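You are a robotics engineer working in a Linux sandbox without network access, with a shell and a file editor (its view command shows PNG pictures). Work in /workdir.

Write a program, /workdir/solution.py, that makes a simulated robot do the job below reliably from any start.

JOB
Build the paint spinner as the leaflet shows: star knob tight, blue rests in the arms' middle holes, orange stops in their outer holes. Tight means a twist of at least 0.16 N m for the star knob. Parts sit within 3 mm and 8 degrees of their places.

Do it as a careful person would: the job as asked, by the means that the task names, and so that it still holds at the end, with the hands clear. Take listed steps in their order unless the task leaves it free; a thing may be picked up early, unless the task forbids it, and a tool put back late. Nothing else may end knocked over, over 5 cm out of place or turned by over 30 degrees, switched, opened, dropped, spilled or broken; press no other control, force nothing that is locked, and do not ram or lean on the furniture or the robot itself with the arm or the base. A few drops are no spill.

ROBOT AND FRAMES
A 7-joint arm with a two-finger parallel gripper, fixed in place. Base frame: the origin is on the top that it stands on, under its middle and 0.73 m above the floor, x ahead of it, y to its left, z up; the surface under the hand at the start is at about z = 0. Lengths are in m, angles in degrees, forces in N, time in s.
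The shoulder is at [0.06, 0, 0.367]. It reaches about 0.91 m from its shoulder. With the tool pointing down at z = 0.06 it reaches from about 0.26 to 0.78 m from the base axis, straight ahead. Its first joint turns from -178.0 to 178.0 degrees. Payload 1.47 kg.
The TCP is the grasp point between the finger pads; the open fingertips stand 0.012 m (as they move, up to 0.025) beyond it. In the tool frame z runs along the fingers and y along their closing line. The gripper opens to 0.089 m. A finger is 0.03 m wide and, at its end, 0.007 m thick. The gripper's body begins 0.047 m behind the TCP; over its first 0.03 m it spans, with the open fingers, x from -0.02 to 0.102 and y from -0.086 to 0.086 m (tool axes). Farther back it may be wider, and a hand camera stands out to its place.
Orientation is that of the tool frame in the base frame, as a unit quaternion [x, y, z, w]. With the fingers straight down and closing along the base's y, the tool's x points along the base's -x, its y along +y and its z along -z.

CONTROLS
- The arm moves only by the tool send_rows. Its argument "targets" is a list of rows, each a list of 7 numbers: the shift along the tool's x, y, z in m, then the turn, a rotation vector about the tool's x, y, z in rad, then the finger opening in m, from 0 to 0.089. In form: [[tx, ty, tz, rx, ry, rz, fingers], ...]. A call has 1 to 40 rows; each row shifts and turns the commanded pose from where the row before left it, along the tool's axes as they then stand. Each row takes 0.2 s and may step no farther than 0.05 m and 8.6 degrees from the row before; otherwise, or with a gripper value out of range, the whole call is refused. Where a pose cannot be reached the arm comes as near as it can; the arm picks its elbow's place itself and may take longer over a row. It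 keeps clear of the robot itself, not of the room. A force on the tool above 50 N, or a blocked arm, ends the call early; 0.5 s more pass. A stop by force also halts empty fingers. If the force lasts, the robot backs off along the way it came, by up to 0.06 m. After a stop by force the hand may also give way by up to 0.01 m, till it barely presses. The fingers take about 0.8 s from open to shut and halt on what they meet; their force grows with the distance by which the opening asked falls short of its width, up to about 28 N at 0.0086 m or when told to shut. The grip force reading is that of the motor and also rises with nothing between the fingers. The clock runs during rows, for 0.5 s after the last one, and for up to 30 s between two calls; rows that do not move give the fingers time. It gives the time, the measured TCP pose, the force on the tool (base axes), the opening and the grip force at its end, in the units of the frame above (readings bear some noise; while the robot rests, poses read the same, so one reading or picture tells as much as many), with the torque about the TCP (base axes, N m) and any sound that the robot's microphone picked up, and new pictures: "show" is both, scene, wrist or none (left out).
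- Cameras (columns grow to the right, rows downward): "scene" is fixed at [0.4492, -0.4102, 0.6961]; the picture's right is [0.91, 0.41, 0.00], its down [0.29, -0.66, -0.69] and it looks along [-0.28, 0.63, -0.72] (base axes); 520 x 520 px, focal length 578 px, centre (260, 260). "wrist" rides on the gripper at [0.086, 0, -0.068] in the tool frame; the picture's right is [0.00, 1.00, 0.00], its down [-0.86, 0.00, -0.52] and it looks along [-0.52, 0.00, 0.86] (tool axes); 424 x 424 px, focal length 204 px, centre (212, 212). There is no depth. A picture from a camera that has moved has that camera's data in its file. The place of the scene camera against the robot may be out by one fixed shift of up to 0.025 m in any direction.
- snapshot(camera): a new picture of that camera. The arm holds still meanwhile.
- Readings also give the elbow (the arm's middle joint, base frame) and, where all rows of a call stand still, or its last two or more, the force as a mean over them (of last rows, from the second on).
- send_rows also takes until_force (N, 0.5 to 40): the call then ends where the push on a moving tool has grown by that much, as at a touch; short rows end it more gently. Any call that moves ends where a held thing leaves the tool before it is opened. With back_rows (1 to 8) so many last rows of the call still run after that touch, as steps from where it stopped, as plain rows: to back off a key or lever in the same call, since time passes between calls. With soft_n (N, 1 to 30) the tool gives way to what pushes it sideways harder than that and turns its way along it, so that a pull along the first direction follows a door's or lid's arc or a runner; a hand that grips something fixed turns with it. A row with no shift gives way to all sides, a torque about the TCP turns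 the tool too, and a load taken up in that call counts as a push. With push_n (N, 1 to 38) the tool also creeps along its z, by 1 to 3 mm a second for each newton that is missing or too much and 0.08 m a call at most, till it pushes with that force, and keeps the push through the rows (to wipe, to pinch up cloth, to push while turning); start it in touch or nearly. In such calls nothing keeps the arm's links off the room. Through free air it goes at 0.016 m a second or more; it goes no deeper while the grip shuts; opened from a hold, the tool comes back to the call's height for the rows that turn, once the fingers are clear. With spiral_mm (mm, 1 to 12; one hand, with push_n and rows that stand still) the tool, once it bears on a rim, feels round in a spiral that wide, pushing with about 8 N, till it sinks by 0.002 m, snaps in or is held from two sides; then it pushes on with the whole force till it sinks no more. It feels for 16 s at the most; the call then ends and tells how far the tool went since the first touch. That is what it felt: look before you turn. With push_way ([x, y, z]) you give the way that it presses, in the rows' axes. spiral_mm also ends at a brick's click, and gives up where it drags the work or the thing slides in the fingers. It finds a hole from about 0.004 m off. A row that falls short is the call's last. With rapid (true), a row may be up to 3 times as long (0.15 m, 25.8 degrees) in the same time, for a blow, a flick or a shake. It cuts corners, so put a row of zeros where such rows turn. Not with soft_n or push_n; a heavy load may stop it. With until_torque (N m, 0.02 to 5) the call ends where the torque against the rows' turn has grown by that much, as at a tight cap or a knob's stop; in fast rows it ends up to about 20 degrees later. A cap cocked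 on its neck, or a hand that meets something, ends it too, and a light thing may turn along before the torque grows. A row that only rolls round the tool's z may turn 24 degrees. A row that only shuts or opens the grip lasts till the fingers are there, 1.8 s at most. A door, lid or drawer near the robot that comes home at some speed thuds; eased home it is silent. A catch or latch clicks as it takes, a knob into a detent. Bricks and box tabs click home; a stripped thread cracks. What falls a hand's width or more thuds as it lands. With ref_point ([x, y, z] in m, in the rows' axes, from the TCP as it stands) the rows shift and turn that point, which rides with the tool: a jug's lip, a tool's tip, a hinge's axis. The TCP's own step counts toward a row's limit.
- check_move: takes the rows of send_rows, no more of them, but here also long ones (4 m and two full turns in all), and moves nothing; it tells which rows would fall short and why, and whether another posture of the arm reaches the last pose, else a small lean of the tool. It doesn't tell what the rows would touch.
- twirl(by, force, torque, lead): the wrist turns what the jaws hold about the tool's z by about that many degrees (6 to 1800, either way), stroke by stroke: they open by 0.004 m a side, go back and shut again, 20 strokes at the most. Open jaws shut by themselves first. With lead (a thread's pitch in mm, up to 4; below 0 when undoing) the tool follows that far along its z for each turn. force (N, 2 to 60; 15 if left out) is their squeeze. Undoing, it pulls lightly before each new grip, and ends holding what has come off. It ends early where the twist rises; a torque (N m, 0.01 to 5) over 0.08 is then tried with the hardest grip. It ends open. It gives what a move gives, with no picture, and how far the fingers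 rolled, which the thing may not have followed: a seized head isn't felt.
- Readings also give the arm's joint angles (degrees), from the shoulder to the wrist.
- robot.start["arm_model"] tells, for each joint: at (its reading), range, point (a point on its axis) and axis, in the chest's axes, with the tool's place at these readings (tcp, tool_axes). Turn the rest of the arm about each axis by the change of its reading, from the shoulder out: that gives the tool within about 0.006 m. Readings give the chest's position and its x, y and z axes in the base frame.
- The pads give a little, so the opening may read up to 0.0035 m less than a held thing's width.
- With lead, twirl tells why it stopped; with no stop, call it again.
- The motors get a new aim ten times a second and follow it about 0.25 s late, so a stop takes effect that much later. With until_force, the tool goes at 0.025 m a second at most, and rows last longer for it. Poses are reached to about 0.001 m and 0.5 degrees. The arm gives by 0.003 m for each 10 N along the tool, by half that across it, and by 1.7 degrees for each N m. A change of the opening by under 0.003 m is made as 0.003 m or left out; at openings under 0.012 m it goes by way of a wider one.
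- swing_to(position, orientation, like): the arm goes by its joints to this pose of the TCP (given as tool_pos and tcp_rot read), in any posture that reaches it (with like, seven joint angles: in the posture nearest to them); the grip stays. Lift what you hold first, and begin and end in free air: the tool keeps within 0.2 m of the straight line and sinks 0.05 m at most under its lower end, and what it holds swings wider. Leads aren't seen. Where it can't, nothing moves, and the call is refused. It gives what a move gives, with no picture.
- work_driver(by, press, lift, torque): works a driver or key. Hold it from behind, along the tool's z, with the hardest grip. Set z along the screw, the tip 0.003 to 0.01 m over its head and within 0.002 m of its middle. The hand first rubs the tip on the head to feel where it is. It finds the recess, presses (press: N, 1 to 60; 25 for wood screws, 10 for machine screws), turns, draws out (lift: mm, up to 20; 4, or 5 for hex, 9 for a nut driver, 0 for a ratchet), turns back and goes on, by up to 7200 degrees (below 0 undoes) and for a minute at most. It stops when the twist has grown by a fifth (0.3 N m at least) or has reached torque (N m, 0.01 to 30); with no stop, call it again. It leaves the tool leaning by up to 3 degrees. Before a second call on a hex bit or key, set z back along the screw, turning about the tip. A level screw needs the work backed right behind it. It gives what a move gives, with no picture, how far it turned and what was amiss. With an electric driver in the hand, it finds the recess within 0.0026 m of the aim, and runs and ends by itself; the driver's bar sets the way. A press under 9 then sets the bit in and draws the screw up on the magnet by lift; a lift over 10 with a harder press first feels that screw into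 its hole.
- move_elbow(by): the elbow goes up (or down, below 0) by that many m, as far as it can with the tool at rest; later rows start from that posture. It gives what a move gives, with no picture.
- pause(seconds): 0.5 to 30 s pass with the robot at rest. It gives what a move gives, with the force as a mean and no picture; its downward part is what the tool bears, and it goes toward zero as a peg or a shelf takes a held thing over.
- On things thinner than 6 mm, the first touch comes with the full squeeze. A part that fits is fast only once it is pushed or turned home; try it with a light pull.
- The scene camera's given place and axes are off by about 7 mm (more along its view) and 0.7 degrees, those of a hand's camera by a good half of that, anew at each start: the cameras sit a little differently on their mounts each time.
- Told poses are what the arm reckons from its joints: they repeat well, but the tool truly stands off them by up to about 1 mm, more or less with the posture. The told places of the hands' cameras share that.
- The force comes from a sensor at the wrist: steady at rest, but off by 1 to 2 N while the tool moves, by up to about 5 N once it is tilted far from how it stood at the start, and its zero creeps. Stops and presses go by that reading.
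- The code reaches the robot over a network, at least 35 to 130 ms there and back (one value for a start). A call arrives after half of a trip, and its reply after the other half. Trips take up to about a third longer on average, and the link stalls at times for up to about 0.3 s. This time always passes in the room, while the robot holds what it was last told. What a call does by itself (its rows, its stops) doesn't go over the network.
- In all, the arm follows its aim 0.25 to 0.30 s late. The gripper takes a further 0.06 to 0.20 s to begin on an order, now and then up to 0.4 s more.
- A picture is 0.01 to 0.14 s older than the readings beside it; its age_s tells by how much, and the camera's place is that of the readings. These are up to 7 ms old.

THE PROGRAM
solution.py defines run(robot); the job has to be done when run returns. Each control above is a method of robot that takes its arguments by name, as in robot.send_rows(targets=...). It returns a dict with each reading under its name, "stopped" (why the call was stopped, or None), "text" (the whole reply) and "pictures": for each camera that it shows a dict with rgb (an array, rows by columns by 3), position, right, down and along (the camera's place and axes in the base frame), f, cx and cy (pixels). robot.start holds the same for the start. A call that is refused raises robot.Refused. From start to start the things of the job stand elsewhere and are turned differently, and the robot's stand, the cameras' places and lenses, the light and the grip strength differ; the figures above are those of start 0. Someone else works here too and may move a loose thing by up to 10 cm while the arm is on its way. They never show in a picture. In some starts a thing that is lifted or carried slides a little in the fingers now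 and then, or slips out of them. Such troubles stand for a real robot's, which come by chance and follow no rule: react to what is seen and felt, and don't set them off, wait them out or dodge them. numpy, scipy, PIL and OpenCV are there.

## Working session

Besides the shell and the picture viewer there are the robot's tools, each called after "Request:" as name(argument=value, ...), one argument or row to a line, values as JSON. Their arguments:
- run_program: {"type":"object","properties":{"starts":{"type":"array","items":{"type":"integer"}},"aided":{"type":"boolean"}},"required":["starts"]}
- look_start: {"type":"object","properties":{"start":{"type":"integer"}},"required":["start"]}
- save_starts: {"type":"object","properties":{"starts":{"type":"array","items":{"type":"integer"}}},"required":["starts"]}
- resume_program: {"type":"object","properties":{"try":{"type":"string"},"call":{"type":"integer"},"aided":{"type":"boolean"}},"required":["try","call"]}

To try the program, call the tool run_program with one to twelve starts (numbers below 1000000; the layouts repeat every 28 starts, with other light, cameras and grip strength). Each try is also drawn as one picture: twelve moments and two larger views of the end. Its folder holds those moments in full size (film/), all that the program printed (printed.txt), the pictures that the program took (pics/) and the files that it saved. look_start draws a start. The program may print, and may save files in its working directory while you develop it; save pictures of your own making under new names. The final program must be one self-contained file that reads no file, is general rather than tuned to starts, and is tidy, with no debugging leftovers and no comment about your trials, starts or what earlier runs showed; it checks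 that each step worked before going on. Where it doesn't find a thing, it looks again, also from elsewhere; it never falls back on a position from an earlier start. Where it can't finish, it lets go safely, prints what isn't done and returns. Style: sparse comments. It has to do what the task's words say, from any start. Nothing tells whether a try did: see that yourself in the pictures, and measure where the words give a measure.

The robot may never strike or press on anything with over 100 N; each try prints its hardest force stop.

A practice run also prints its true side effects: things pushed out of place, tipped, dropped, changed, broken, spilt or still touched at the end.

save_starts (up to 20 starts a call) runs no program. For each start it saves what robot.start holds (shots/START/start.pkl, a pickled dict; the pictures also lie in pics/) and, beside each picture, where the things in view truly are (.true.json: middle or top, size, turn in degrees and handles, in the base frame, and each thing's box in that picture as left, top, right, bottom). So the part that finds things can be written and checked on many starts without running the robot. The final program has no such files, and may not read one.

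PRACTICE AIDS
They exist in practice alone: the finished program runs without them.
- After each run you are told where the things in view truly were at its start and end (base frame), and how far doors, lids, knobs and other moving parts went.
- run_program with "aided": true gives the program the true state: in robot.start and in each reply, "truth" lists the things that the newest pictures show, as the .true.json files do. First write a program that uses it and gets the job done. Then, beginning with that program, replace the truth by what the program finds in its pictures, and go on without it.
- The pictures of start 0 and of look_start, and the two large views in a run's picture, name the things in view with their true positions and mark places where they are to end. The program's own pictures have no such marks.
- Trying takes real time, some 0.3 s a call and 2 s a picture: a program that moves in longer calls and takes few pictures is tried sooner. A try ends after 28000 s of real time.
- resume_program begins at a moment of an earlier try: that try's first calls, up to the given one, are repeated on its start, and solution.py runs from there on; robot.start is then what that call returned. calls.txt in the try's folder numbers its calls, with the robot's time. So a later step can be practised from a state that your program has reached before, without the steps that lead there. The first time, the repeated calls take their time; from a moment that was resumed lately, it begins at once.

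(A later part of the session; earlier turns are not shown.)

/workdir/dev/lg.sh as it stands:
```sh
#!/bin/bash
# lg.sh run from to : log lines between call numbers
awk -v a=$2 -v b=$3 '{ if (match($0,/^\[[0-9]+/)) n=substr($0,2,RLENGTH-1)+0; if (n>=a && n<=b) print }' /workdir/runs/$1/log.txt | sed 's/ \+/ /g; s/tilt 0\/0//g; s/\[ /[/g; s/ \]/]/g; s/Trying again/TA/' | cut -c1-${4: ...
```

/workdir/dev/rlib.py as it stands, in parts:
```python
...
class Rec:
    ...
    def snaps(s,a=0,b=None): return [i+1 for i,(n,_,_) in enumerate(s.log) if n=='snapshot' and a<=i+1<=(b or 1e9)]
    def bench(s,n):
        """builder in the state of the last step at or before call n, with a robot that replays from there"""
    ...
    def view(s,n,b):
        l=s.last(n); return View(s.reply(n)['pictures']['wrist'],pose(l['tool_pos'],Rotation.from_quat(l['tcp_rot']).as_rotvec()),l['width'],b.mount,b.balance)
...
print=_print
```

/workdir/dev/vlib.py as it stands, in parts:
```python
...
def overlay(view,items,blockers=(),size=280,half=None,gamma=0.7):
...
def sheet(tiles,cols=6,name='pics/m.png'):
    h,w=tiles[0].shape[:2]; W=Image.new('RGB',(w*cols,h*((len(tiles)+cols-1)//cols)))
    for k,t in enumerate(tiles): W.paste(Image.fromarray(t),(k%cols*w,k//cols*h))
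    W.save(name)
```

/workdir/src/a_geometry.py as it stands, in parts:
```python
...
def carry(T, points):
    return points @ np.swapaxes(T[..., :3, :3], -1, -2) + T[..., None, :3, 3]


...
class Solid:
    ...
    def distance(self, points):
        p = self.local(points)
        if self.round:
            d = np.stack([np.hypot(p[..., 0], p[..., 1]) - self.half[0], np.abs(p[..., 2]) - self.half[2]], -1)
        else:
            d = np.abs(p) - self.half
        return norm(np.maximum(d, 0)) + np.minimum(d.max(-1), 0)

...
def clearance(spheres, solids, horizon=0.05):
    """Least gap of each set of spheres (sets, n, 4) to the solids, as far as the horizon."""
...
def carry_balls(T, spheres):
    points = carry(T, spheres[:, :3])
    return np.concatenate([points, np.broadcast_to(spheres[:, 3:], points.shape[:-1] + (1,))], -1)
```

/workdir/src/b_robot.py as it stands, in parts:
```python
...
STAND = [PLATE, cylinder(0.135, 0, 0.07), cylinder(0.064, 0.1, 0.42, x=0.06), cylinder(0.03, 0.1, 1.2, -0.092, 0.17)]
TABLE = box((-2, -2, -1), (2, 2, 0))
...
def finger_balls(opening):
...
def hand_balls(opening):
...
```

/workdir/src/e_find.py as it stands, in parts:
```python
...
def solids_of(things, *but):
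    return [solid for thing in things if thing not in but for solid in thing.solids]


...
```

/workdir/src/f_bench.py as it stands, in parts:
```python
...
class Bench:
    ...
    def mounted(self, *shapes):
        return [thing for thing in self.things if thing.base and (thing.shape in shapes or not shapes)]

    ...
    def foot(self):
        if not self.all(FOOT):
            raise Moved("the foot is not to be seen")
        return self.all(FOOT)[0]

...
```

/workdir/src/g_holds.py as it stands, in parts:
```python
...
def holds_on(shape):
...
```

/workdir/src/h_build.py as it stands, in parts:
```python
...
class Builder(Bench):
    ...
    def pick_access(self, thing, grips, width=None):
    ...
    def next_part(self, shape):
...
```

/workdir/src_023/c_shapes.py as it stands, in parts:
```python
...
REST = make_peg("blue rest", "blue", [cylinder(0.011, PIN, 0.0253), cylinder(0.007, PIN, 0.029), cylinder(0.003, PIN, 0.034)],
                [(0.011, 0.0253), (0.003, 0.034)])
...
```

Request:
run_program(
  starts=[33,34,36,38,39,40,43,45,46,49],
  aided=true,
)

```text
start 33: the program ran to its end; ended at 837 s after 510 calls; force stops 0; side effects: none; picture: runs/026_start33/film.png
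truly, at the start (base frame, m): spinner foot middle [0.226, 0.184, 0.043], turned -45.0 degrees; spinner hub middle [0.124, 0.343, 0.024], turned 99.0 degrees; spinner arm middle [0.025, 0.424, 0.015], turned 32.0 degrees; spinner arm middle [0.055, 0.377, 0.015], turned 32.0 degrees; blue canvas rest middle [0.262, 0.007, 0.017], turned 179.0 degrees; blue canvas rest middle [0.33, 0.018, 0.027], turned -45.0 degrees; blue canvas rest middle [0.363, 0.052, 0.027], turned -45.0 degrees; blue canvas rest middle [0.375, 0.125, 0.017], turned -142.0 degrees; orange canvas stop middle [0.331, -0.051, 0.034], turned -45.0 degrees; orange canvas stop middle [0.365, -0.017, 0.034], turned -45.0 degrees; orange canvas stop middle [0.399, 0.017, 0.034], turned -45.0 degrees; orange canvas stop middle [0.431, 0.109, 0.024], turned -68.0 degrees; star knob middle [0.223, 0.37, 0.02], turned 27.0 degrees; red tea towel middle [0.56, -0.097, 0.019], its own corners [[0.561, -0.046, 0.001], [0.475, -0.085, 0.024], [0.479, -0.14, 0.003], [0.655, -0.185, 0.001]], 33% lying open; peg board middle [0.364, 0.018, 0.011], turned -45.0 degrees
truly, at the end (base frame, m): spinner foot middle [0.248, 0.223, 0.043], turned -47.0 degrees; spinner hub middle [0.248, 0.223, 0.052], turned 68.0 degrees; spinner arm middle [0.248, 0.223, 0.065], turned 69.0 degrees; spinner arm middle [0.247, 0.223, 0.065], turned -22.0 degrees; blue canvas rest middle [0.321, 0.194, 0.077], turned -142.0 degrees; blue canvas rest middle [0.276, 0.298, 0.077], turned 42.0 degrees; blue canvas rest middle [0.173, 0.253, 0.077], turned -49.0 degrees; blue canvas rest middle [0.218, 0.149, 0.077], turned -37.0 degrees; orange canvas stop middle [0.288, 0.326, 0.084], turned 31.0 degrees; orange canvas stop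 middle [0.349, 0.182, 0.084], turned -66.0 degrees; orange canvas stop middle [0.146, 0.264, 0.084], turned 105.0 degrees; orange canvas stop middle [0.207, 0.121, 0.084], turned -8.0 degrees; star knob middle [0.248, 0.223, 0.085], turned -29.0 degrees; spinner leaflet middle [0.457, 0.367, 0.133], turned -45.0 degrees; spinner parts board middle [0.061, 0.366, 0.004], turned -58.0 degrees; peg board middle [0.364, 0.018, 0.011], turned -45.0 degrees
The paint spinner is built.
END calls 510 pictures 95

start 34: the program ran to its end; ended at 882 s after 496 calls; force stops 0; side effects: none; picture: runs/026_start34/film.png
truly, at the start (base frame, m): spinner foot middle [0.226, 0.184, 0.043], turned -45.0 degrees; spinner hub middle [0.099, 0.316, 0.024], turned -3.0 degrees; spinner arm middle [0.054, 0.467, 0.015], turned 40.0 degrees; spinner arm middle [0.059, 0.372, 0.015], turned 33.0 degrees; blue canvas rest middle [0.338, -0.099, 0.017], turned -163.0 degrees; blue canvas rest middle [0.33, 0.018, 0.027], turned -45.0 degrees; blue canvas rest middle [0.363, 0.052, 0.027], turned -45.0 degrees; blue canvas rest middle [0.47, 0.027, 0.017], turned -42.0 degrees; orange canvas stop middle [0.331, -0.051, 0.034], turned -45.0 degrees; orange canvas stop middle [0.365, -0.017, 0.034], turned -45.0 degrees; orange canvas stop middle [0.399, 0.017, 0.034], turned -45.0 degrees; orange canvas stop middle [0.451, 0.074, 0.032], turned 124.0 degrees; star knob middle [0.204, 0.35, 0.02], turned -74.0 degrees; spinner leaflet middle [0.398, 0.433, 0.133], turned -46.0 degrees; spinner parts board middle [0.065, 0.362, 0.004], turned -57.0 degrees
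truly, at the end (base frame, m): spinner foot middle [0.257, 0.214, 0.043], turned -44.0 degrees; spinner hub middle [0.257, 0.214, 0.052], turned -29.0 degrees; spinner arm middle [0.257, 0.214, 0.065], turned -29.0 degrees; spinner arm middle [0.258, 0.214, 0.065], turned 61.0 degrees; blue canvas rest middle [0.296, 0.284, 0.077], turned -44.0 degrees; blue canvas rest middle [0.188, 0.253, 0.077], turned 106.0 degrees; blue canvas rest middle [0.219, 0.145, 0.077], turned 30.0 degrees; blue canvas rest middle [0.327, 0.175, 0.077], turned 170.0 degrees; orange canvas stop middle [0.311, 0.311, 0.084], turned 19.0 degrees; orange canvas stop middle [0.354, 0.161, 0.084], turned -76.0 degrees; orange canvas stop middle [0.161, 0.267, 0.084], turned 99.0 degrees; orange canvas stop middle [0.205, 0.118, 0.084], turned 169.0 degrees; star knob middle [0.257, 0.214, 0.085], turned -103.0 degrees; spinner parts board middle [0.065, 0.362, 0.004], turned -57.0 degrees; spinner leaflet middle [0.398, 0.433, 0.133], turned -46.0 degrees; peg board middle [0.364, 0.018, 0.011], turned -45.0 degrees
The paint spinner is built.
END calls 496 pictures 96

start 36: the program ran to its end; ended at 838 s after 497 calls; force stops 0; side effects: none; picture: runs/026_start36/film.png
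truly, at the start (base frame, m): spinner foot middle [0.226, 0.184, 0.043], turned -45.0 degrees; thrust bearing middle [0.045, 0.26, 0.013], turned -45.0 degrees; spinner hub middle [0.138, 0.305, 0.024], turned 164.0 degrees; spinner arm middle [0.019, 0.412, 0.015], turned 45.0 degrees; spinner arm middle [0.059, 0.373, 0.015], turned 45.0 degrees; blue canvas rest middle [0.272, 0.006, 0.025], turned -69.0 degrees; blue canvas rest middle [0.333, 0.023, 0.027], turned -47.0 degrees; blue canvas rest middle [0.367, 0.056, 0.027], turned -47.0 degrees; blue canvas rest middle [0.402, 0.089, 0.027], turned -47.0 degrees; orange canvas stop middle [0.332, -0.046, 0.034], turned -47.0 degrees; orange canvas stop middle [0.367, -0.013, 0.034], turned -47.0 degrees; orange canvas stop middle [0.402, 0.02, 0.034], turned -47.0 degrees; orange canvas stop middle [0.449, 0.112, 0.011], turned 128.0 degrees; star knob middle [0.185, 0.434, 0.02], turned -55.0 degrees; spinner leaflet middle [0.492, 0.295, 0.133], turned -52.0 degrees; spinner parts board middle [0.067, 0.364, 0.004], turned -45.0 degrees
truly, at the end (base frame, m): spinner foot middle [0.255, 0.213, 0.043], turned -45.0 degrees; spinner hub middle [0.255, 0.213, 0.052], turned 150.0 degrees; spinner arm middle [0.256, 0.213, 0.065], turned 59.0 degrees; spinner arm middle [0.255, 0.213, 0.065], turned -30.0 degrees; blue canvas rest middle [0.324, 0.173, 0.077], turned -70.0 degrees; blue canvas rest middle [0.297, 0.281, 0.077], turned 24.0 degrees; blue canvas rest middle [0.187, 0.254, 0.077], turned 117.0 degrees; blue canvas rest middle [0.215, 0.144, 0.077], turned -30.0 degrees; orange canvas stop middle [0.312, 0.307, 0.084], turned 23.0 degrees; orange canvas stop middle [0.161, 0.269, 0.084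], turned 107.0 degrees; orange canvas stop middle [0.199, 0.119, 0.084], turned 3.0 degrees; orange canvas stop middle [0.35, 0.157, 0.084], turned 46.0 degrees; star knob middle [0.255, 0.213, 0.085], turned -99.0 degrees; spinner leaflet middle [0.492, 0.295, 0.133], turned -52.0 degrees; peg board middle [0.367, 0.021, 0.011], turned -47.0 degrees; spinner parts board middle [0.067, 0.364, 0.004], turned -45.0 degrees
The paint spinner is built.
END calls 497 pictures 95

start 38: the program ran to its end; ended at 983 s after 558 calls; force stops 0; side effects: none; picture: runs/026_start38/film.png
truly, at the start (base frame, m): spinner foot middle [0.226, 0.184, 0.043], turned -45.0 degrees; thrust bearing middle [0.045, 0.26, 0.013], turned -45.0 degrees; spinner hub middle [0.099, 0.318, 0.024], turned -45.0 degrees; spinner arm middle [0.019, 0.412, 0.015], turned 45.0 degrees; spinner arm middle [0.059, 0.373, 0.015], turned 45.0 degrees; blue canvas rest middle [0.26, -0.003, 0.017], turned 145.0 degrees; blue canvas rest middle [0.331, 0.015, 0.027], turned -41.0 degrees; blue canvas rest middle [0.363, 0.051, 0.027], turned -41.0 degrees; blue canvas rest middle [0.385, 0.188, 0.011], turned 11.0 degrees; orange canvas stop middle [0.338, -0.054, 0.034], turned -41.0 degrees; orange canvas stop middle [0.369, -0.018, 0.034], turned -41.0 degrees; orange canvas stop middle [0.4, 0.018, 0.034], turned -41.0 degrees; orange canvas stop middle [0.432, 0.055, 0.034], turned -41.0 degrees; star knob middle [0.187, 0.431, 0.02], turned -116.0 degrees; peg board middle [0.366, 0.016, 0.011], turned -41.0 degrees; spinner leaflet middle [0.397, 0.436, 0.133], turned -44.0 degrees
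truly, at the end (base frame, m): spinner foot middle [0.266, 0.193, 0.043], turned -44.0 degrees; spinner hub middle [0.266, 0.193, 0.052], turned -126.0 degrees; spinner arm middle [0.266, 0.193, 0.065], turned 55.0 degrees; spinner arm middle [0.266, 0.193, 0.065], turned -36.0 degrees; blue canvas rest middle [0.331, 0.147, 0.077], turned 60.0 degrees; blue canvas rest middle [0.201, 0.24, 0.077], turned 102.0 degrees; blue canvas rest middle [0.22, 0.128, 0.077], turned 35.0 degrees; blue canvas rest middle [0.312, 0.258, 0.077], turned -116.0 degrees; orange canvas stop middle [0.33, 0.283, 0.084], turned 12.0 degrees; orange canvas stop middle [0.355, 0.129, 0.084], turned -73.0 degrees; orange canvas stop middle [0.177, 0.257, 0.084], turned 103.0 degrees; orange canvas stop middle [0.203, 0.104, 0.084], turned -1.0 degrees; star knob middle [0.266, 0.193, 0.085], turned 177.0 degrees; peg board middle [0.366, 0.016, 0.011], turned -41.0 degrees; red tea towel middle [0.56, -0.097, 0.019], its own corners [[0.561, -0.046, 0.001], [0.475, -0.085, 0.024], [0.479, -0.14, 0.003], [0.655, -0.185, 0.001]], 33% lying open; spinner leaflet middle [0.397, 0.436, 0.133], turned -44.0 degrees
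The paint spinner is built.
END calls 558 pictures 106

start 39: the program ran to its end; ended at 963 s after 567 calls; force stops 0; side effects: none; picture: runs/026_start39/film.png
truly, at the start (base frame, m): spinner foot middle [0.226, 0.184, 0.043], turned -45.0 degrees; thrust bearing middle [0.047, 0.279, 0.013], turned 43.0 degrees; spinner hub middle [0.086, 0.322, 0.024], turned -43.0 degrees; spinner arm middle [0.003, 0.414, 0.015], turned 47.0 degrees; spinner arm middle [0.044, 0.375, 0.015], turned 47.0 degrees; blue canvas rest middle [0.253, 0.017, 0.011], turned 66.0 degrees; blue canvas rest middle [0.33, 0.018, 0.027], turned -45.0 degrees; blue canvas rest middle [0.363, 0.052, 0.027], turned -45.0 degrees; blue canvas rest middle [0.367, 0.104, 0.017], turned 140.0 degrees; orange canvas stop middle [0.331, -0.051, 0.034], turned -45.0 degrees; orange canvas stop middle [0.365, -0.017, 0.034], turned -45.0 degrees; orange canvas stop middle [0.399, 0.017, 0.034], turned -45.0 degrees; orange canvas stop middle [0.428, 0.117, 0.024], turned -16.0 degrees; star knob middle [0.151, 0.349, 0.02], turned -78.0 degrees; peg board middle [0.364, 0.018, 0.011], turned -45.0 degrees; red tea towel middle [0.56, -0.097, 0.019], its own corners [[0.561, -0.046, 0.001], [0.475, -0.085, 0.024], [0.479, -0.14, 0.003], [0.655, -0.185, 0.001]], 33% lying open
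truly, at the end (base frame, m): spinner foot middle [0.247, 0.22, 0.043], turned -45.0 degrees; spinner hub middle [0.247, 0.221, 0.052], turned -114.0 degrees; spinner arm middle [0.247, 0.22, 0.065], turned 66.0 degrees; spinner arm middle [0.247, 0.221, 0.065], turned -24.0 degrees; blue canvas rest middle [0.279, 0.293, 0.077], turned -121.0 degrees; blue canvas rest middle [0.32, 0.189, 0.077], turned -55.0 degrees; blue canvas rest middle [0.174, 0.253, 0.077], turned 128.0 degrees; blue canvas rest middle [0.214, 0.148, 0.077], turned -116.0 degrees; orange canvas stop middle [0.292, 0.321, 0.084], turned 17.0 degrees; orange canvas stop middle [0.348, 0.176, 0.084], turned -68.0 degrees; orange canvas stop middle [0.146, 0.265, 0.084], turned 108.0 degrees; orange canvas stop middle [0.202, 0.12, 0.084], turned 60.0 degrees; star knob middle [0.247, 0.22, 0.085], turned -97.0 degrees; peg board middle [0.364, 0.018, 0.011], turned -45.0 degrees; spinner parts board middle [0.053, 0.367, 0.004], turned -43.0 degrees; spinner leaflet middle [0.41, 0.392, 0.133], turned -49.0 degrees
The paint spinner is built.
END calls 567 pictures 106

start 40: the program ran to its end; ended at 880 s after 505 calls; force stops 0; side effects: none; picture: runs/026_start40/film.png
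truly, at the start (base frame, m): spinner foot middle [0.226, 0.184, 0.043], turned -45.0 degrees; spinner hub middle [0.085, 0.328, 0.024], turned -54.0 degrees; spinner arm middle [0.02, 0.433, 0.015], turned 36.0 degrees; spinner arm middle [0.053, 0.388, 0.015], turned 36.0 degrees; blue canvas rest middle [0.317, -0.081, 0.017], turned 45.0 degrees; blue canvas rest middle [0.333, 0.024, 0.027], turned -38.0 degrees; blue canvas rest middle [0.431, -0.085, 0.011], turned 47.0 degrees; blue canvas rest middle [0.388, 0.135, 0.025], turned -50.0 degrees; orange canvas stop middle [0.343, -0.045, 0.034], turned -38.0 degrees; orange canvas stop middle [0.372, -0.007, 0.034], turned -38.0 degrees; orange canvas stop middle [0.402, 0.031, 0.034], turned -38.0 degrees; orange canvas stop middle [0.431, 0.069, 0.034], turned -38.0 degrees; star knob middle [0.173, 0.394, 0.02], turned -123.0 degrees; peg board middle [0.367, 0.028, 0.011], turned -38.0 degrees; red tea towel middle [0.56, -0.097, 0.018], its own corners [[0.561, -0.046, 0.001], [0.475, -0.084, 0.024], [0.479, -0.14, 0.003], [0.655, -0.185, 0.001]], 33% lying open; spinner leaflet middle [0.432, 0.423, 0.133], turned -44.0 degrees
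truly, at the end (base frame, m): spinner foot middle [0.233, 0.215, 0.043], turned -45.0 degrees; spinner hub middle [0.233, 0.215, 0.052], turned -117.0 degrees; spinner arm middle [0.233, 0.215, 0.065], turned 153.0 degrees; spinner arm middle [0.233, 0.215, 0.065], turned 63.0 degrees; blue canvas rest middle [0.269, 0.286, 0.077], turned 72.0 degrees; blue canvas rest middle [0.162, 0.252, 0.077], turned -25.0 degrees; blue canvas rest middle [0.303, 0.178, 0.077], turned 100.0 degrees; blue canvas rest middle [0.197, 0.144, 0.077], turned -14.0 degrees; orange canvas stop middle [0.283, 0.312, 0.084], turned 15.0 degrees; orange canvas stop middle [0.33, 0.164, 0.084], turned -76.0 degrees; orange canvas stop middle [0.135, 0.266, 0.084], turned 110.0 degrees; orange canvas stop middle [0.182, 0.117, 0.084], turned 21.0 degrees; star knob middle [0.233, 0.215, 0.085], turned -153.0 degrees; spinner leaflet middle [0.432, 0.423, 0.133], turned -44.0 degrees; peg board middle [0.367, 0.028, 0.011], turned -38.0 degrees; spinner parts board middle [0.06, 0.378, 0.004], turned -54.0 degrees
The paint spinner is built.
END calls 505 pictures 99

start 43: the program ran to its end; ended at 960 s after 607 calls; force stops 0; side effects: none; picture: runs/026_start43/film.png
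truly, at the start (base frame, m): spinner foot middle [0.226, 0.184, 0.043], turned -45.0 degrees; thrust bearing middle [0.149, 0.379, 0.013], turned -55.0 degrees; spinner hub middle [0.089, 0.329, 0.024], turned -49.0 degrees; spinner arm middle [0.015, 0.427, 0.015], turned 41.0 degrees; spinner arm middle [0.052, 0.385, 0.015], turned 41.0 degrees; blue canvas rest middle [0.356, -0.076, 0.017], turned 33.0 degrees; blue canvas rest middle [0.403, -0.033, 0.017], turned 47.0 degrees; blue canvas rest middle [0.367, 0.065, 0.027], turned -41.0 degrees; blue canvas rest middle [0.432, 0.121, 0.012], turned -66.0 degrees; orange canvas stop middle [0.342, -0.04, 0.034], turned -41.0 degrees; orange canvas stop middle [0.373, -0.004, 0.034], turned -41.0 degrees; orange canvas stop middle [0.405, 0.032, 0.034], turned -41.0 degrees; orange canvas stop middle [0.437, 0.068, 0.034], turned -41.0 degrees; star knob middle [0.201, 0.423, 0.02], turned -153.0 degrees; red tea towel middle [0.56, -0.097, 0.019], its own corners [[0.561, -0.046, 0.001], [0.475, -0.085, 0.024], [0.479, -0.14, 0.003], [0.655, -0.185, 0.001]], 33% lying open; peg board middle [0.37, 0.03, 0.011], turned -41.0 degrees
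truly, at the end (base frame, m): spinner foot middle [0.257, 0.214, 0.043], turned -45.0 degrees; spinner hub middle [0.257, 0.214, 0.052], turned -129.0 degrees; spinner arm middle [0.257, 0.214, 0.065], turned -39.0 degrees; spinner arm middle [0.257, 0.214, 0.065], turned 51.0 degrees; blue canvas rest middle [0.319, 0.165, 0.077], turned 41.0 degrees; blue canvas rest middle [0.195, 0.264, 0.077], turned -118.0 degrees; blue canvas rest middle [0.208, 0.152, 0.077], turned 17.0 degrees; blue canvas rest middle [0.307, 0.276, 0.077], turned -76.0 degrees; orange canvas stop middle [0.326, 0.299, 0.084], turned 1.0 degrees; orange canvas stop middle [0.342, 0.146, 0.084], turned -82.0 degrees; orange canvas stop middle [0.171, 0.283, 0.084], turned 92.0 degrees; orange canvas stop middle [0.188, 0.129, 0.084], turned 6.0 degrees; star knob middle [0.257, 0.214, 0.085], turned -176.0 degrees; spinner parts board middle [0.06, 0.376, 0.004], turned -49.0 degrees; spinner leaflet middle [0.493, 0.341, 0.133], turned -49.0 degrees; peg board middle [0.37, 0.031, 0.011], turned -41.0 degrees
The paint spinner is built.
END calls 607 pictures 104

start 45: the program ran to its end; ended at 909 s after 498 calls; force stops 0; side effects: none; picture: runs/026_start45/film.png
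truly, at the start (base frame, m): spinner foot middle [0.226, 0.184, 0.043], turned -45.0 degrees; thrust bearing middle [0.026, 0.25, 0.013], turned -45.0 degrees; spinner hub middle [0.112, 0.286, 0.024], turned 132.0 degrees; spinner arm middle [0.069, 0.49, 0.015], turned 33.0 degrees; spinner arm middle [0.04, 0.364, 0.015], turned 45.0 degrees; blue canvas rest middle [0.288, -0.064, 0.017], turned 49.0 degrees; blue canvas rest middle [0.33, 0.025, 0.027], turned -49.0 degrees; blue canvas rest middle [0.367, 0.057, 0.027], turned -49.0 degrees; blue canvas rest middle [0.403, 0.088, 0.027], turned -49.0 degrees; orange canvas stop middle [0.327, -0.044, 0.034], turned -49.0 degrees; orange canvas stop middle [0.363, -0.013, 0.034], turned -49.0 degrees; orange canvas stop middle [0.399, 0.019, 0.034], turned -49.0 degrees; orange canvas stop middle [0.383, 0.126, 0.024], turned -1.0 degrees; star knob middle [0.16, 0.338, 0.02], turned 14.0 degrees; spinner leaflet middle [0.483, 0.36, 0.133], turned -42.0 degrees; peg board middle [0.365, 0.022, 0.011], turned -49.0 degrees
truly, at the end (base frame, m): spinner foot middle [0.247, 0.22, 0.043], turned -45.0 degrees; spinner hub middle [0.247, 0.22, 0.052], turned 64.0 degrees; spinner arm middle [0.246, 0.22, 0.065], turned 154.0 degrees; spinner arm middle [0.246, 0.22, 0.065], turned 64.0 degrees; blue canvas rest middle [0.281, 0.292, 0.077], turned 96.0 degrees; blue canvas rest middle [0.318, 0.186, 0.077], turned -65.0 degrees; blue canvas rest middle [0.212, 0.148, 0.077], turned 27.0 degrees; blue canvas rest middle [0.174, 0.255, 0.077], turned 117.0 degrees; orange canvas stop middle [0.294, 0.319, 0.084], turned 18.0 degrees; orange canvas stop middle [0.345, 0.173, 0.084], turned -71.0 degrees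; orange canvas stop middle [0.147, 0.268, 0.084], turned 97.0 degrees; orange canvas stop middle [0.199, 0.121, 0.084], turned 79.0 degrees; star knob middle [0.247, 0.22, 0.085], turned -6.0 degrees; spinner leaflet middle [0.483, 0.36, 0.133], turned -42.0 degrees; peg board middle [0.365, 0.022, 0.011], turned -49.0 degrees; spinner parts board middle [0.049, 0.355, 0.004], turned -45.0 degrees
The paint spinner is built.
END calls 498 pictures 98

start 46: the program ran to its end; ended at 812 s after 479 calls; force stops 0; side effects: none; picture: runs/026_start46/film.png
truly, at the start (base frame, m): spinner foot middle [0.226, 0.184, 0.043], turned -45.0 degrees; spinner hub middle [0.098, 0.323, 0.024], turned 144.0 degrees; spinner arm middle [0.016, 0.414, 0.015], turned 41.0 degrees; spinner arm middle [0.052, 0.372, 0.015], turned 41.0 degrees; blue canvas rest middle [0.285, 0.005, 0.027], turned -54.0 degrees; blue canvas rest middle [0.323, 0.033, 0.027], turned -54.0 degrees; blue canvas rest middle [0.362, 0.061, 0.027], turned -54.0 degrees; blue canvas rest middle [0.52, 0.122, 0.011], turned -43.0 degrees; orange canvas stop middle [0.314, -0.036, 0.034], turned -54.0 degrees; orange canvas stop middle [0.353, -0.007, 0.034], turned -54.0 degrees; orange canvas stop middle [0.392, 0.021, 0.034], turned -54.0 degrees; orange canvas stop middle [0.43, 0.049, 0.034], turned -54.0 degrees; star knob middle [0.216, 0.387, 0.02], turned -116.0 degrees; spinner leaflet middle [0.473, 0.354, 0.133], turned -41.0 degrees; peg board middle [0.357, 0.027, 0.011], turned -54.0 degrees; spinner parts board middle [0.06, 0.363, 0.004], turned -49.0 degrees
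truly, at the end (base frame, m): spinner foot middle [0.252, 0.21, 0.043], turned -45.0 degrees; spinner hub middle [0.252, 0.21, 0.052], turned 149.0 degrees; spinner arm middle [0.252, 0.21, 0.065], turned 58.0 degrees; spinner arm middle [0.252, 0.21, 0.065], turned -32.0 degrees; blue canvas rest middle [0.32, 0.168, 0.077], turned -55.0 degrees; blue canvas rest middle [0.184, 0.252, 0.077], turned 110.0 degrees; blue canvas rest middle [0.21, 0.142, 0.077], turned 34.0 degrees; blue canvas rest middle [0.294, 0.278, 0.077], turned -39.0 degrees; orange canvas stop middle [0.31, 0.303, 0.084], turned 20.0 degrees; orange canvas stop middle [0.158, 0.268, 0.084], turned 101.0 degrees; orange canvas stop middle [0.194, 0.117, 0.084], turned 2.0 degrees; orange canvas stop middle [0.345, 0.153, 0.084], turned -92.0 degrees; star knob middle [0.252, 0.21, 0.085], turned -158.0 degrees; peg board middle [0.357, 0.027, 0.011], turned -54.0 degrees; spinner leaflet middle [0.473, 0.354, 0.133], turned -41.0 degrees; red tea towel middle [0.56, -0.097, 0.019], its own corners [[0.561, -0.046, 0.001], [0.475, -0.085, 0.024], [0.479, -0.14, 0.003], [0.655, -0.185, 0.001]], 33% lying open
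The paint spinner is built.
END calls 479 pictures 95

start 49: the program ran to its end; ended at 1174 s after 575 calls; force stops 0; side effects: none; picture: runs/026_start49/film.png
truly, at the start (base frame, m): spinner foot middle [0.226, 0.184, 0.043], turned -45.0 degrees; spinner hub middle [0.087, 0.309, 0.024], turned -39.0 degrees; spinner arm middle [0.008, 0.417, 0.015], turned 50.0 degrees; spinner arm middle [0.041, 0.359, 0.015], turned 51.0 degrees; blue canvas rest middle [0.299, -0.02, 0.027], turned -43.0 degrees; blue canvas rest middle [0.332, 0.015, 0.027], turned -43.0 degrees; blue canvas rest middle [0.365, 0.05, 0.027], turned -43.0 degrees; blue canvas rest middle [0.469, 0.026, 0.017], turned -92.0 degrees; orange canvas stop middle [0.335, -0.055, 0.034], turned -43.0 degrees; orange canvas stop middle [0.368, -0.02, 0.034], turned -43.0 degrees; orange canvas stop middle [0.401, 0.015, 0.034], turned -43.0 degrees; orange canvas stop middle [0.434, 0.05, 0.034], turned -43.0 degrees; star knob middle [0.164, 0.429, 0.02], turned 173.0 degrees; peg board middle [0.366, 0.015, 0.011], turned -43.0 degrees; spinner leaflet middle [0.441, 0.353, 0.133], turned -44.0 degrees; red tea towel middle [0.56, -0.097, 0.019], its own corners [[0.561, -0.046, 0.001], [0.475, -0.085, 0.024], [0.479, -0.14, 0.003], [0.655, -0.185, 0.001]], 33% lying open
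truly, at the end (base frame, m): spinner foot middle [0.248, 0.222, 0.043], turned -45.0 degrees; spinner hub middle [0.248, 0.222, 0.052], turned -115.0 degrees; spinner arm middle [0.248, 0.222, 0.065], turned 65.0 degrees; spinner arm middle [0.248, 0.222, 0.065], turned -26.0 degrees; blue canvas rest middle [0.282, 0.294, 0.077], turned 26.0 degrees; blue canvas rest middle [0.32, 0.187, 0.077], turned -61.0 degrees; blue canvas rest middle [0.176, 0.256, 0.077], turned 109.0 degrees; blue canvas rest middle [0.336, 0.302, 0.011], turned 65.0 degrees; orange canvas stop middle [0.336, -0.055, 0.034], turned -43.0 degrees; orange canvas stop middle [0.368, -0.02, 0.034], turned -43.0 degrees; orange canvas stop middle [0.401, 0.015, 0.034], turned -43.0 degrees; orange canvas stop middle [0.434, 0.05, 0.034], turned -43.0 degrees; star knob middle [0.248, 0.222, 0.085], turned 147.0 degrees; spinner leaflet middle [0.441, 0.353, 0.133], turned -44.0 degrees; peg board middle [0.367, 0.014, 0.011], turned -43.0 degrees; spinner parts board middle [0.05, 0.352, 0.004], turned -39.0 degrees
Trying again: the arm stopped on its way: the held thing left the tool; the commanded pose is now the measured one
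Trying again: no way to take the blue rest
Not mounted: 1 blue rest, 4 orange stop.
END calls 575 pictures 166
```

```bash
cd /workdir; dev/lg.sh 026_start49 330 420 200 | grep -v ' spinner \|confirm' | head -40
```

```text
[331 667s] grasp blue rest tool az -7 lean -0 side 0 grip [0.5 -0. 40.5] pitch -0.0 w 0.022
[337 674s] in hand 0.44 err [-0.6 0.5 0.7] tilt 1/1 tool az -25 lean 0 side 0 grip [0.4 -0.3 40.9] pitch -0.4 w 0.022
[343 683s] lower True -0.7 [0.1, 0.9, 0.5] [-0. 0. 0.]
[347 687s] seat blue rest 0.0 0.57 err [-0.3 1. -0.1] tilt 1/0 true [320. 187. 77.]
[347 687s] MOUNTED blue rest
[351 692s] identify blue rest 2 0.63 err [-1. 0.3 1.8]  true [365. 49. 27.]
[359 702s] grasp blue rest tool az 2 lean 0 side -0 grip [0.4 -0. 40.3] pitch -0.0 w 0.0216
[366 711s] in hand 0.63 err [-0.2 0.1 0.3] tilt 1/0 tool az 155 lean -0 side 0 grip [-0. -0.1 41.] pitch 0.7 w 0.0216
[372 720s] lower True 0.1 [0.6, 0.5, 0.9] [0. 0. 0.]
[376 724s] seat blue rest -0.0 0.69 err [-0.7 -0.2 0.]  true [176. 256. 77.]
[376 724s] MOUNTED blue rest
[381 730s] identify blue rest 2 0.48 err [-0.6 0.3 0.8] tilt 89/90 true [336. 302. 11.]
[384 735s] identify blue rest 3 0.48 err [-0.6 0.1 0.6] tilt 90/90 true [336. 302. 11.]
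>>> TA: no way to take the blue rest
[389 750s] identify blue rest 2 0.46 err [-1. -0.3 -0.2] tilt 88/90 true [336. 302. 11.]
[391 752s] identify blue rest 3 0.51 err [-1.2 -0.2 0.1] tilt 90/90 true [336. 302. 11.]
>>> TA: no way to take the blue rest
[395 763s] identify blue rest 2 0.48 err [-0.9 0.3 0.4] tilt 90/90 true [336. 302. 11.]
[398 768s] identify blue rest 3 0.53 err [-1. 0.1 0.4] tilt 90/90 true [336. 302. 11.]
>>> TA: no way to take the blue rest
[402 778s] identify blue rest 2 0.49 err [-1.1 0.5 0.8] tilt 89/90 true [336. 302. 11.]
[405 783s] identify blue rest 3 0.53 err [-1. 0.3 0.5] tilt 90/90 true [336. 302. 11.]
>>> TA: no way to take the blue rest
[409 794s] identify blue rest 2 0.50 err [-0.7 0.5 -0.8] tilt 89/90 true [336. 302. 11.]
[412 799s] identify blue rest 3 0.52 err [-0.9 0.2 -0.1] tilt 90/90 true [336. 302. 11.]
>>> TA: no way to take the blue rest
[416 810s] identify blue rest 2 0.50 err [-0.8 -0. 0.4] tilt 90/90 true [336. 302. 11.]
[419 815s] identify blue rest 3 0.54 err [-0.9 0. 0.6] tilt 90/90 true [336. 302. 11.]
>>> TA: no way to take the blue rest
```

View /workdir/runs/026_start49/film.png

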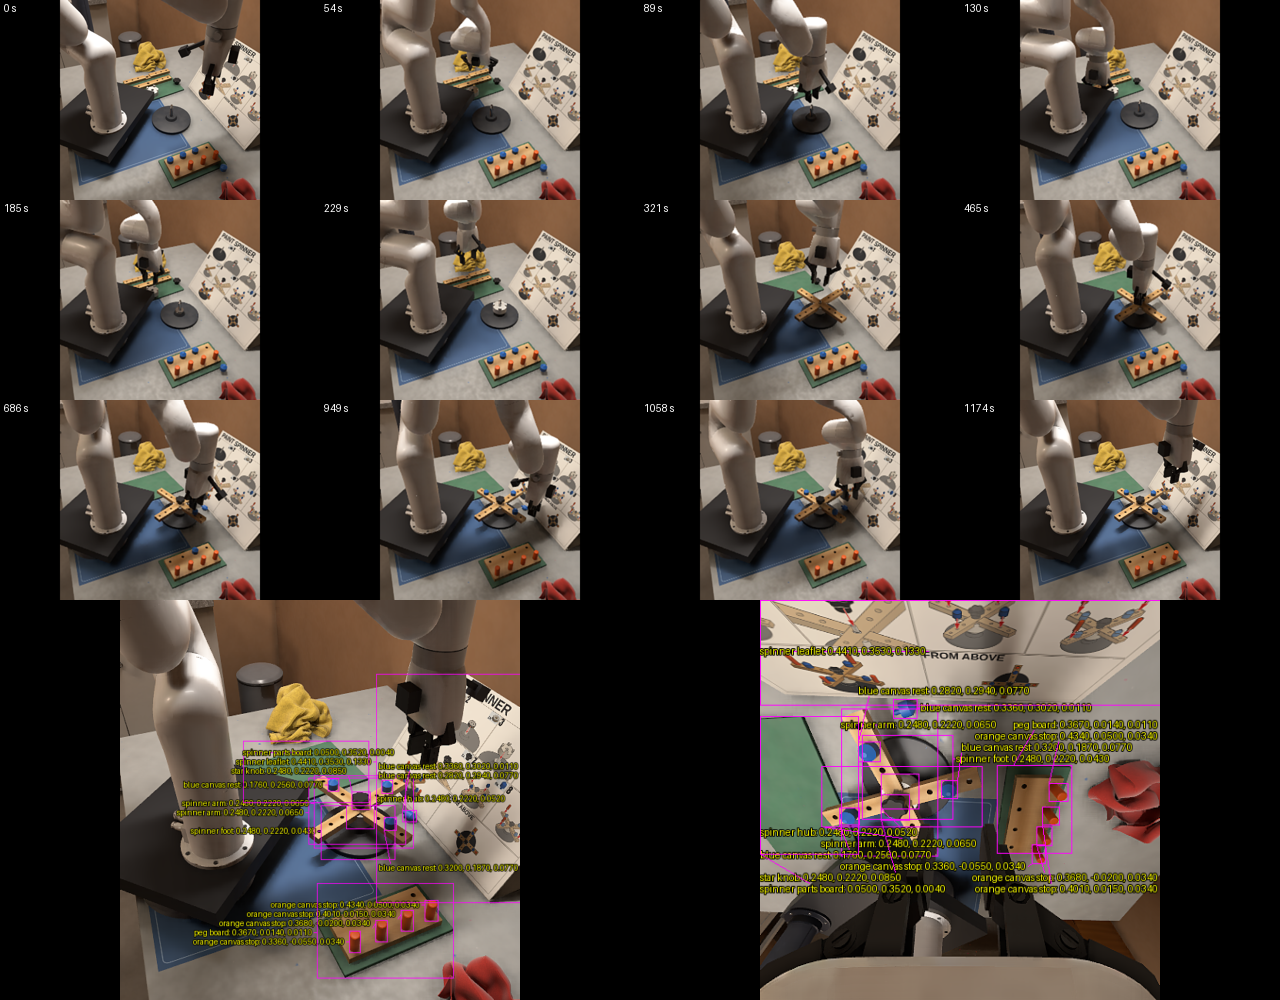

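```bash
cd /workdir; cat > dev/t32.py <<'E'
exec(open('dev/rlib.py').read())
r=Rec('026_start49'); b=r.bench(390); th=b.next_part(REST)
print(th.middle*1000,th.T[:3,2],'leaflet gap',[round(1000*s.distance(carry(th.T,REST.points)).min(),1) for s in b.leaflet],b.leaflet[0].T[:3,0])
grips,costs=holds_on(REST)
a=b.pick_access(th,grips); i=np.nonzero(np.isfinite(a.cost)); T=a.tools[i]
def g(sol,balls_): return clearance(carry_balls(T,balls_),sol,0.05)
F=np.r_[finger_balls(0.022),finger_balls(0.029)]; H=hand_balls(0.036)
sets={'leaf':b.leaflet,'table':[TABLE],'rotor':solids_of(b.mounted()),'foot':b.foot.solids,'stand':STAND}
G={k:(g(s,F),g(s,H)) for k,s in sets.items()}
tot=np.min([np.minimum(f,h-0.004) for f,h in G.values()],0)
for j in np.argsort(-tot)[:8]: print(round(tot[j]*1000,1),T[j,:3,2].round(2)*10,T[j,:3,1].round(2)*10,{k:(round(f[j]*1000),round(h[j]*1000)) for k,(f,h) in G.items()})
tiles=[overlay(r.view(n,b),[(REST,th.T)],size=424,half=90) for n in r.snaps(378,385)]
sheet(tiles,3)
E
export OMP_NUM_THREADS=1 OPENBLAS_NUM_THREADS=1; python3 dev/t32.py; dev/lg.sh 026_start49 270 325 200 | grep -v ' spinner \|confirm' | tail -12
```

```text
[335.4 302.1  11.6] [ 0.9 -0.4  0. ] leaflet gap [np.float64(-1.3), np.float64(71.9), np.float64(131.9)] [ 0.6  0.6 -0.5]
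-5.4 [-2.6  6.1 -7.5] [3.8 7.8 5. ] {'leaf': (-4, 13), 'table': (-2, 21), 'rotor': (27, -1), 'foot': (11, 14), 'stand': (50, 50)}
-5.7 [ 2.2  4.5 -8.7] [-3.8 -7.8 -5. ] {'leaf': (-6, 18), 'table': (-4, 19), 'rotor': (15, -1), 'foot': (6, 9), 'stand': (50, 50)}
-5.7 [ 2.2  4.5 -8.7] [3.8 7.8 5. ] {'leaf': (-6, 18), 'table': (-4, 19), 'rotor': (15, -1), 'foot': (6, 9), 'stand': (50, 50)}
-6.0 [ 2.2  4.5 -8.7] [-3.8 -7.8 -5. ] {'leaf': (-6, 18), 'table': (-4, 19), 'rotor': (16, 0), 'foot': (6, 9), 'stand': (50, 50)}
-6.0 [ 2.2  4.5 -8.7] [3.8 7.8 5. ] {'leaf': (-6, 18), 'table': (-4, 19), 'rotor': (16, 0), 'foot': (6, 9), 'stand': (50, 50)}
-6.2 [-2.6  6.1 -7.5] [3.8 7.8 5. ] {'leaf': (-4, 14), 'table': (-1, 22), 'rotor': (25, -2), 'foot': (11, 13), 'stand': (50, 50)}
-6.4 [-1.2  3.4 -9.3] [-4.3 -8.7 -2.6] {'leaf': (-6, 3), 'table': (3, 35), 'rotor': (20, 14), 'foot': (13, 26), 'stand': (50, 50)}
-6.4 [-1.2  3.4 -9.3] [4.3 8.7 2.6] {'leaf': (-6, 3), 'table': (3, 35), 'rotor': (20, 14), 'foot': (13, 26), 'stand': (50, 50)}
[283 590s] inspected 0 0
[283 590s] stock {} leaflet 3 cloths 7
[287 596s] identify blue rest 2 0.49 err [-1. 0.1 0.8] tilt 89/90 true [336. 302. 11.]
[289 600s] identify blue rest 3 0.54 err [-1. 0.1 0.9] tilt 90/90 true [336. 302. 11.]
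>>> TA: no way to take the blue rest
[293 614s] identify blue rest 2 0.54 err [-0.8 0. 1.6]  true [299. -20. 27.]
[301 626s] grasp blue rest tool az -4 lean -0 side -0 grip [0. -0. 39.8] pitch -0.0 w 0.022
[307 634s] in hand 0.64 err [-1.2 -0.3 0.6] tilt 1/0 tool az 65 lean 0 side 0 grip [0.5 -0.3 40.2] pitch -0.4 w 0.022
[313 644s] lower True -0.8 [0.1, 0.7, 1.3] [0. -0. 0.]
[317 648s] seat blue rest 0.2 0.70 err [-0.9 -0.2 -0.1]  true [282. 294. 77.]
[317 648s] MOUNTED blue rest
[321 654s] identify blue rest 2 0.64 err [-0.4 0.2 1.2]  true [332. 14. 27.]
```

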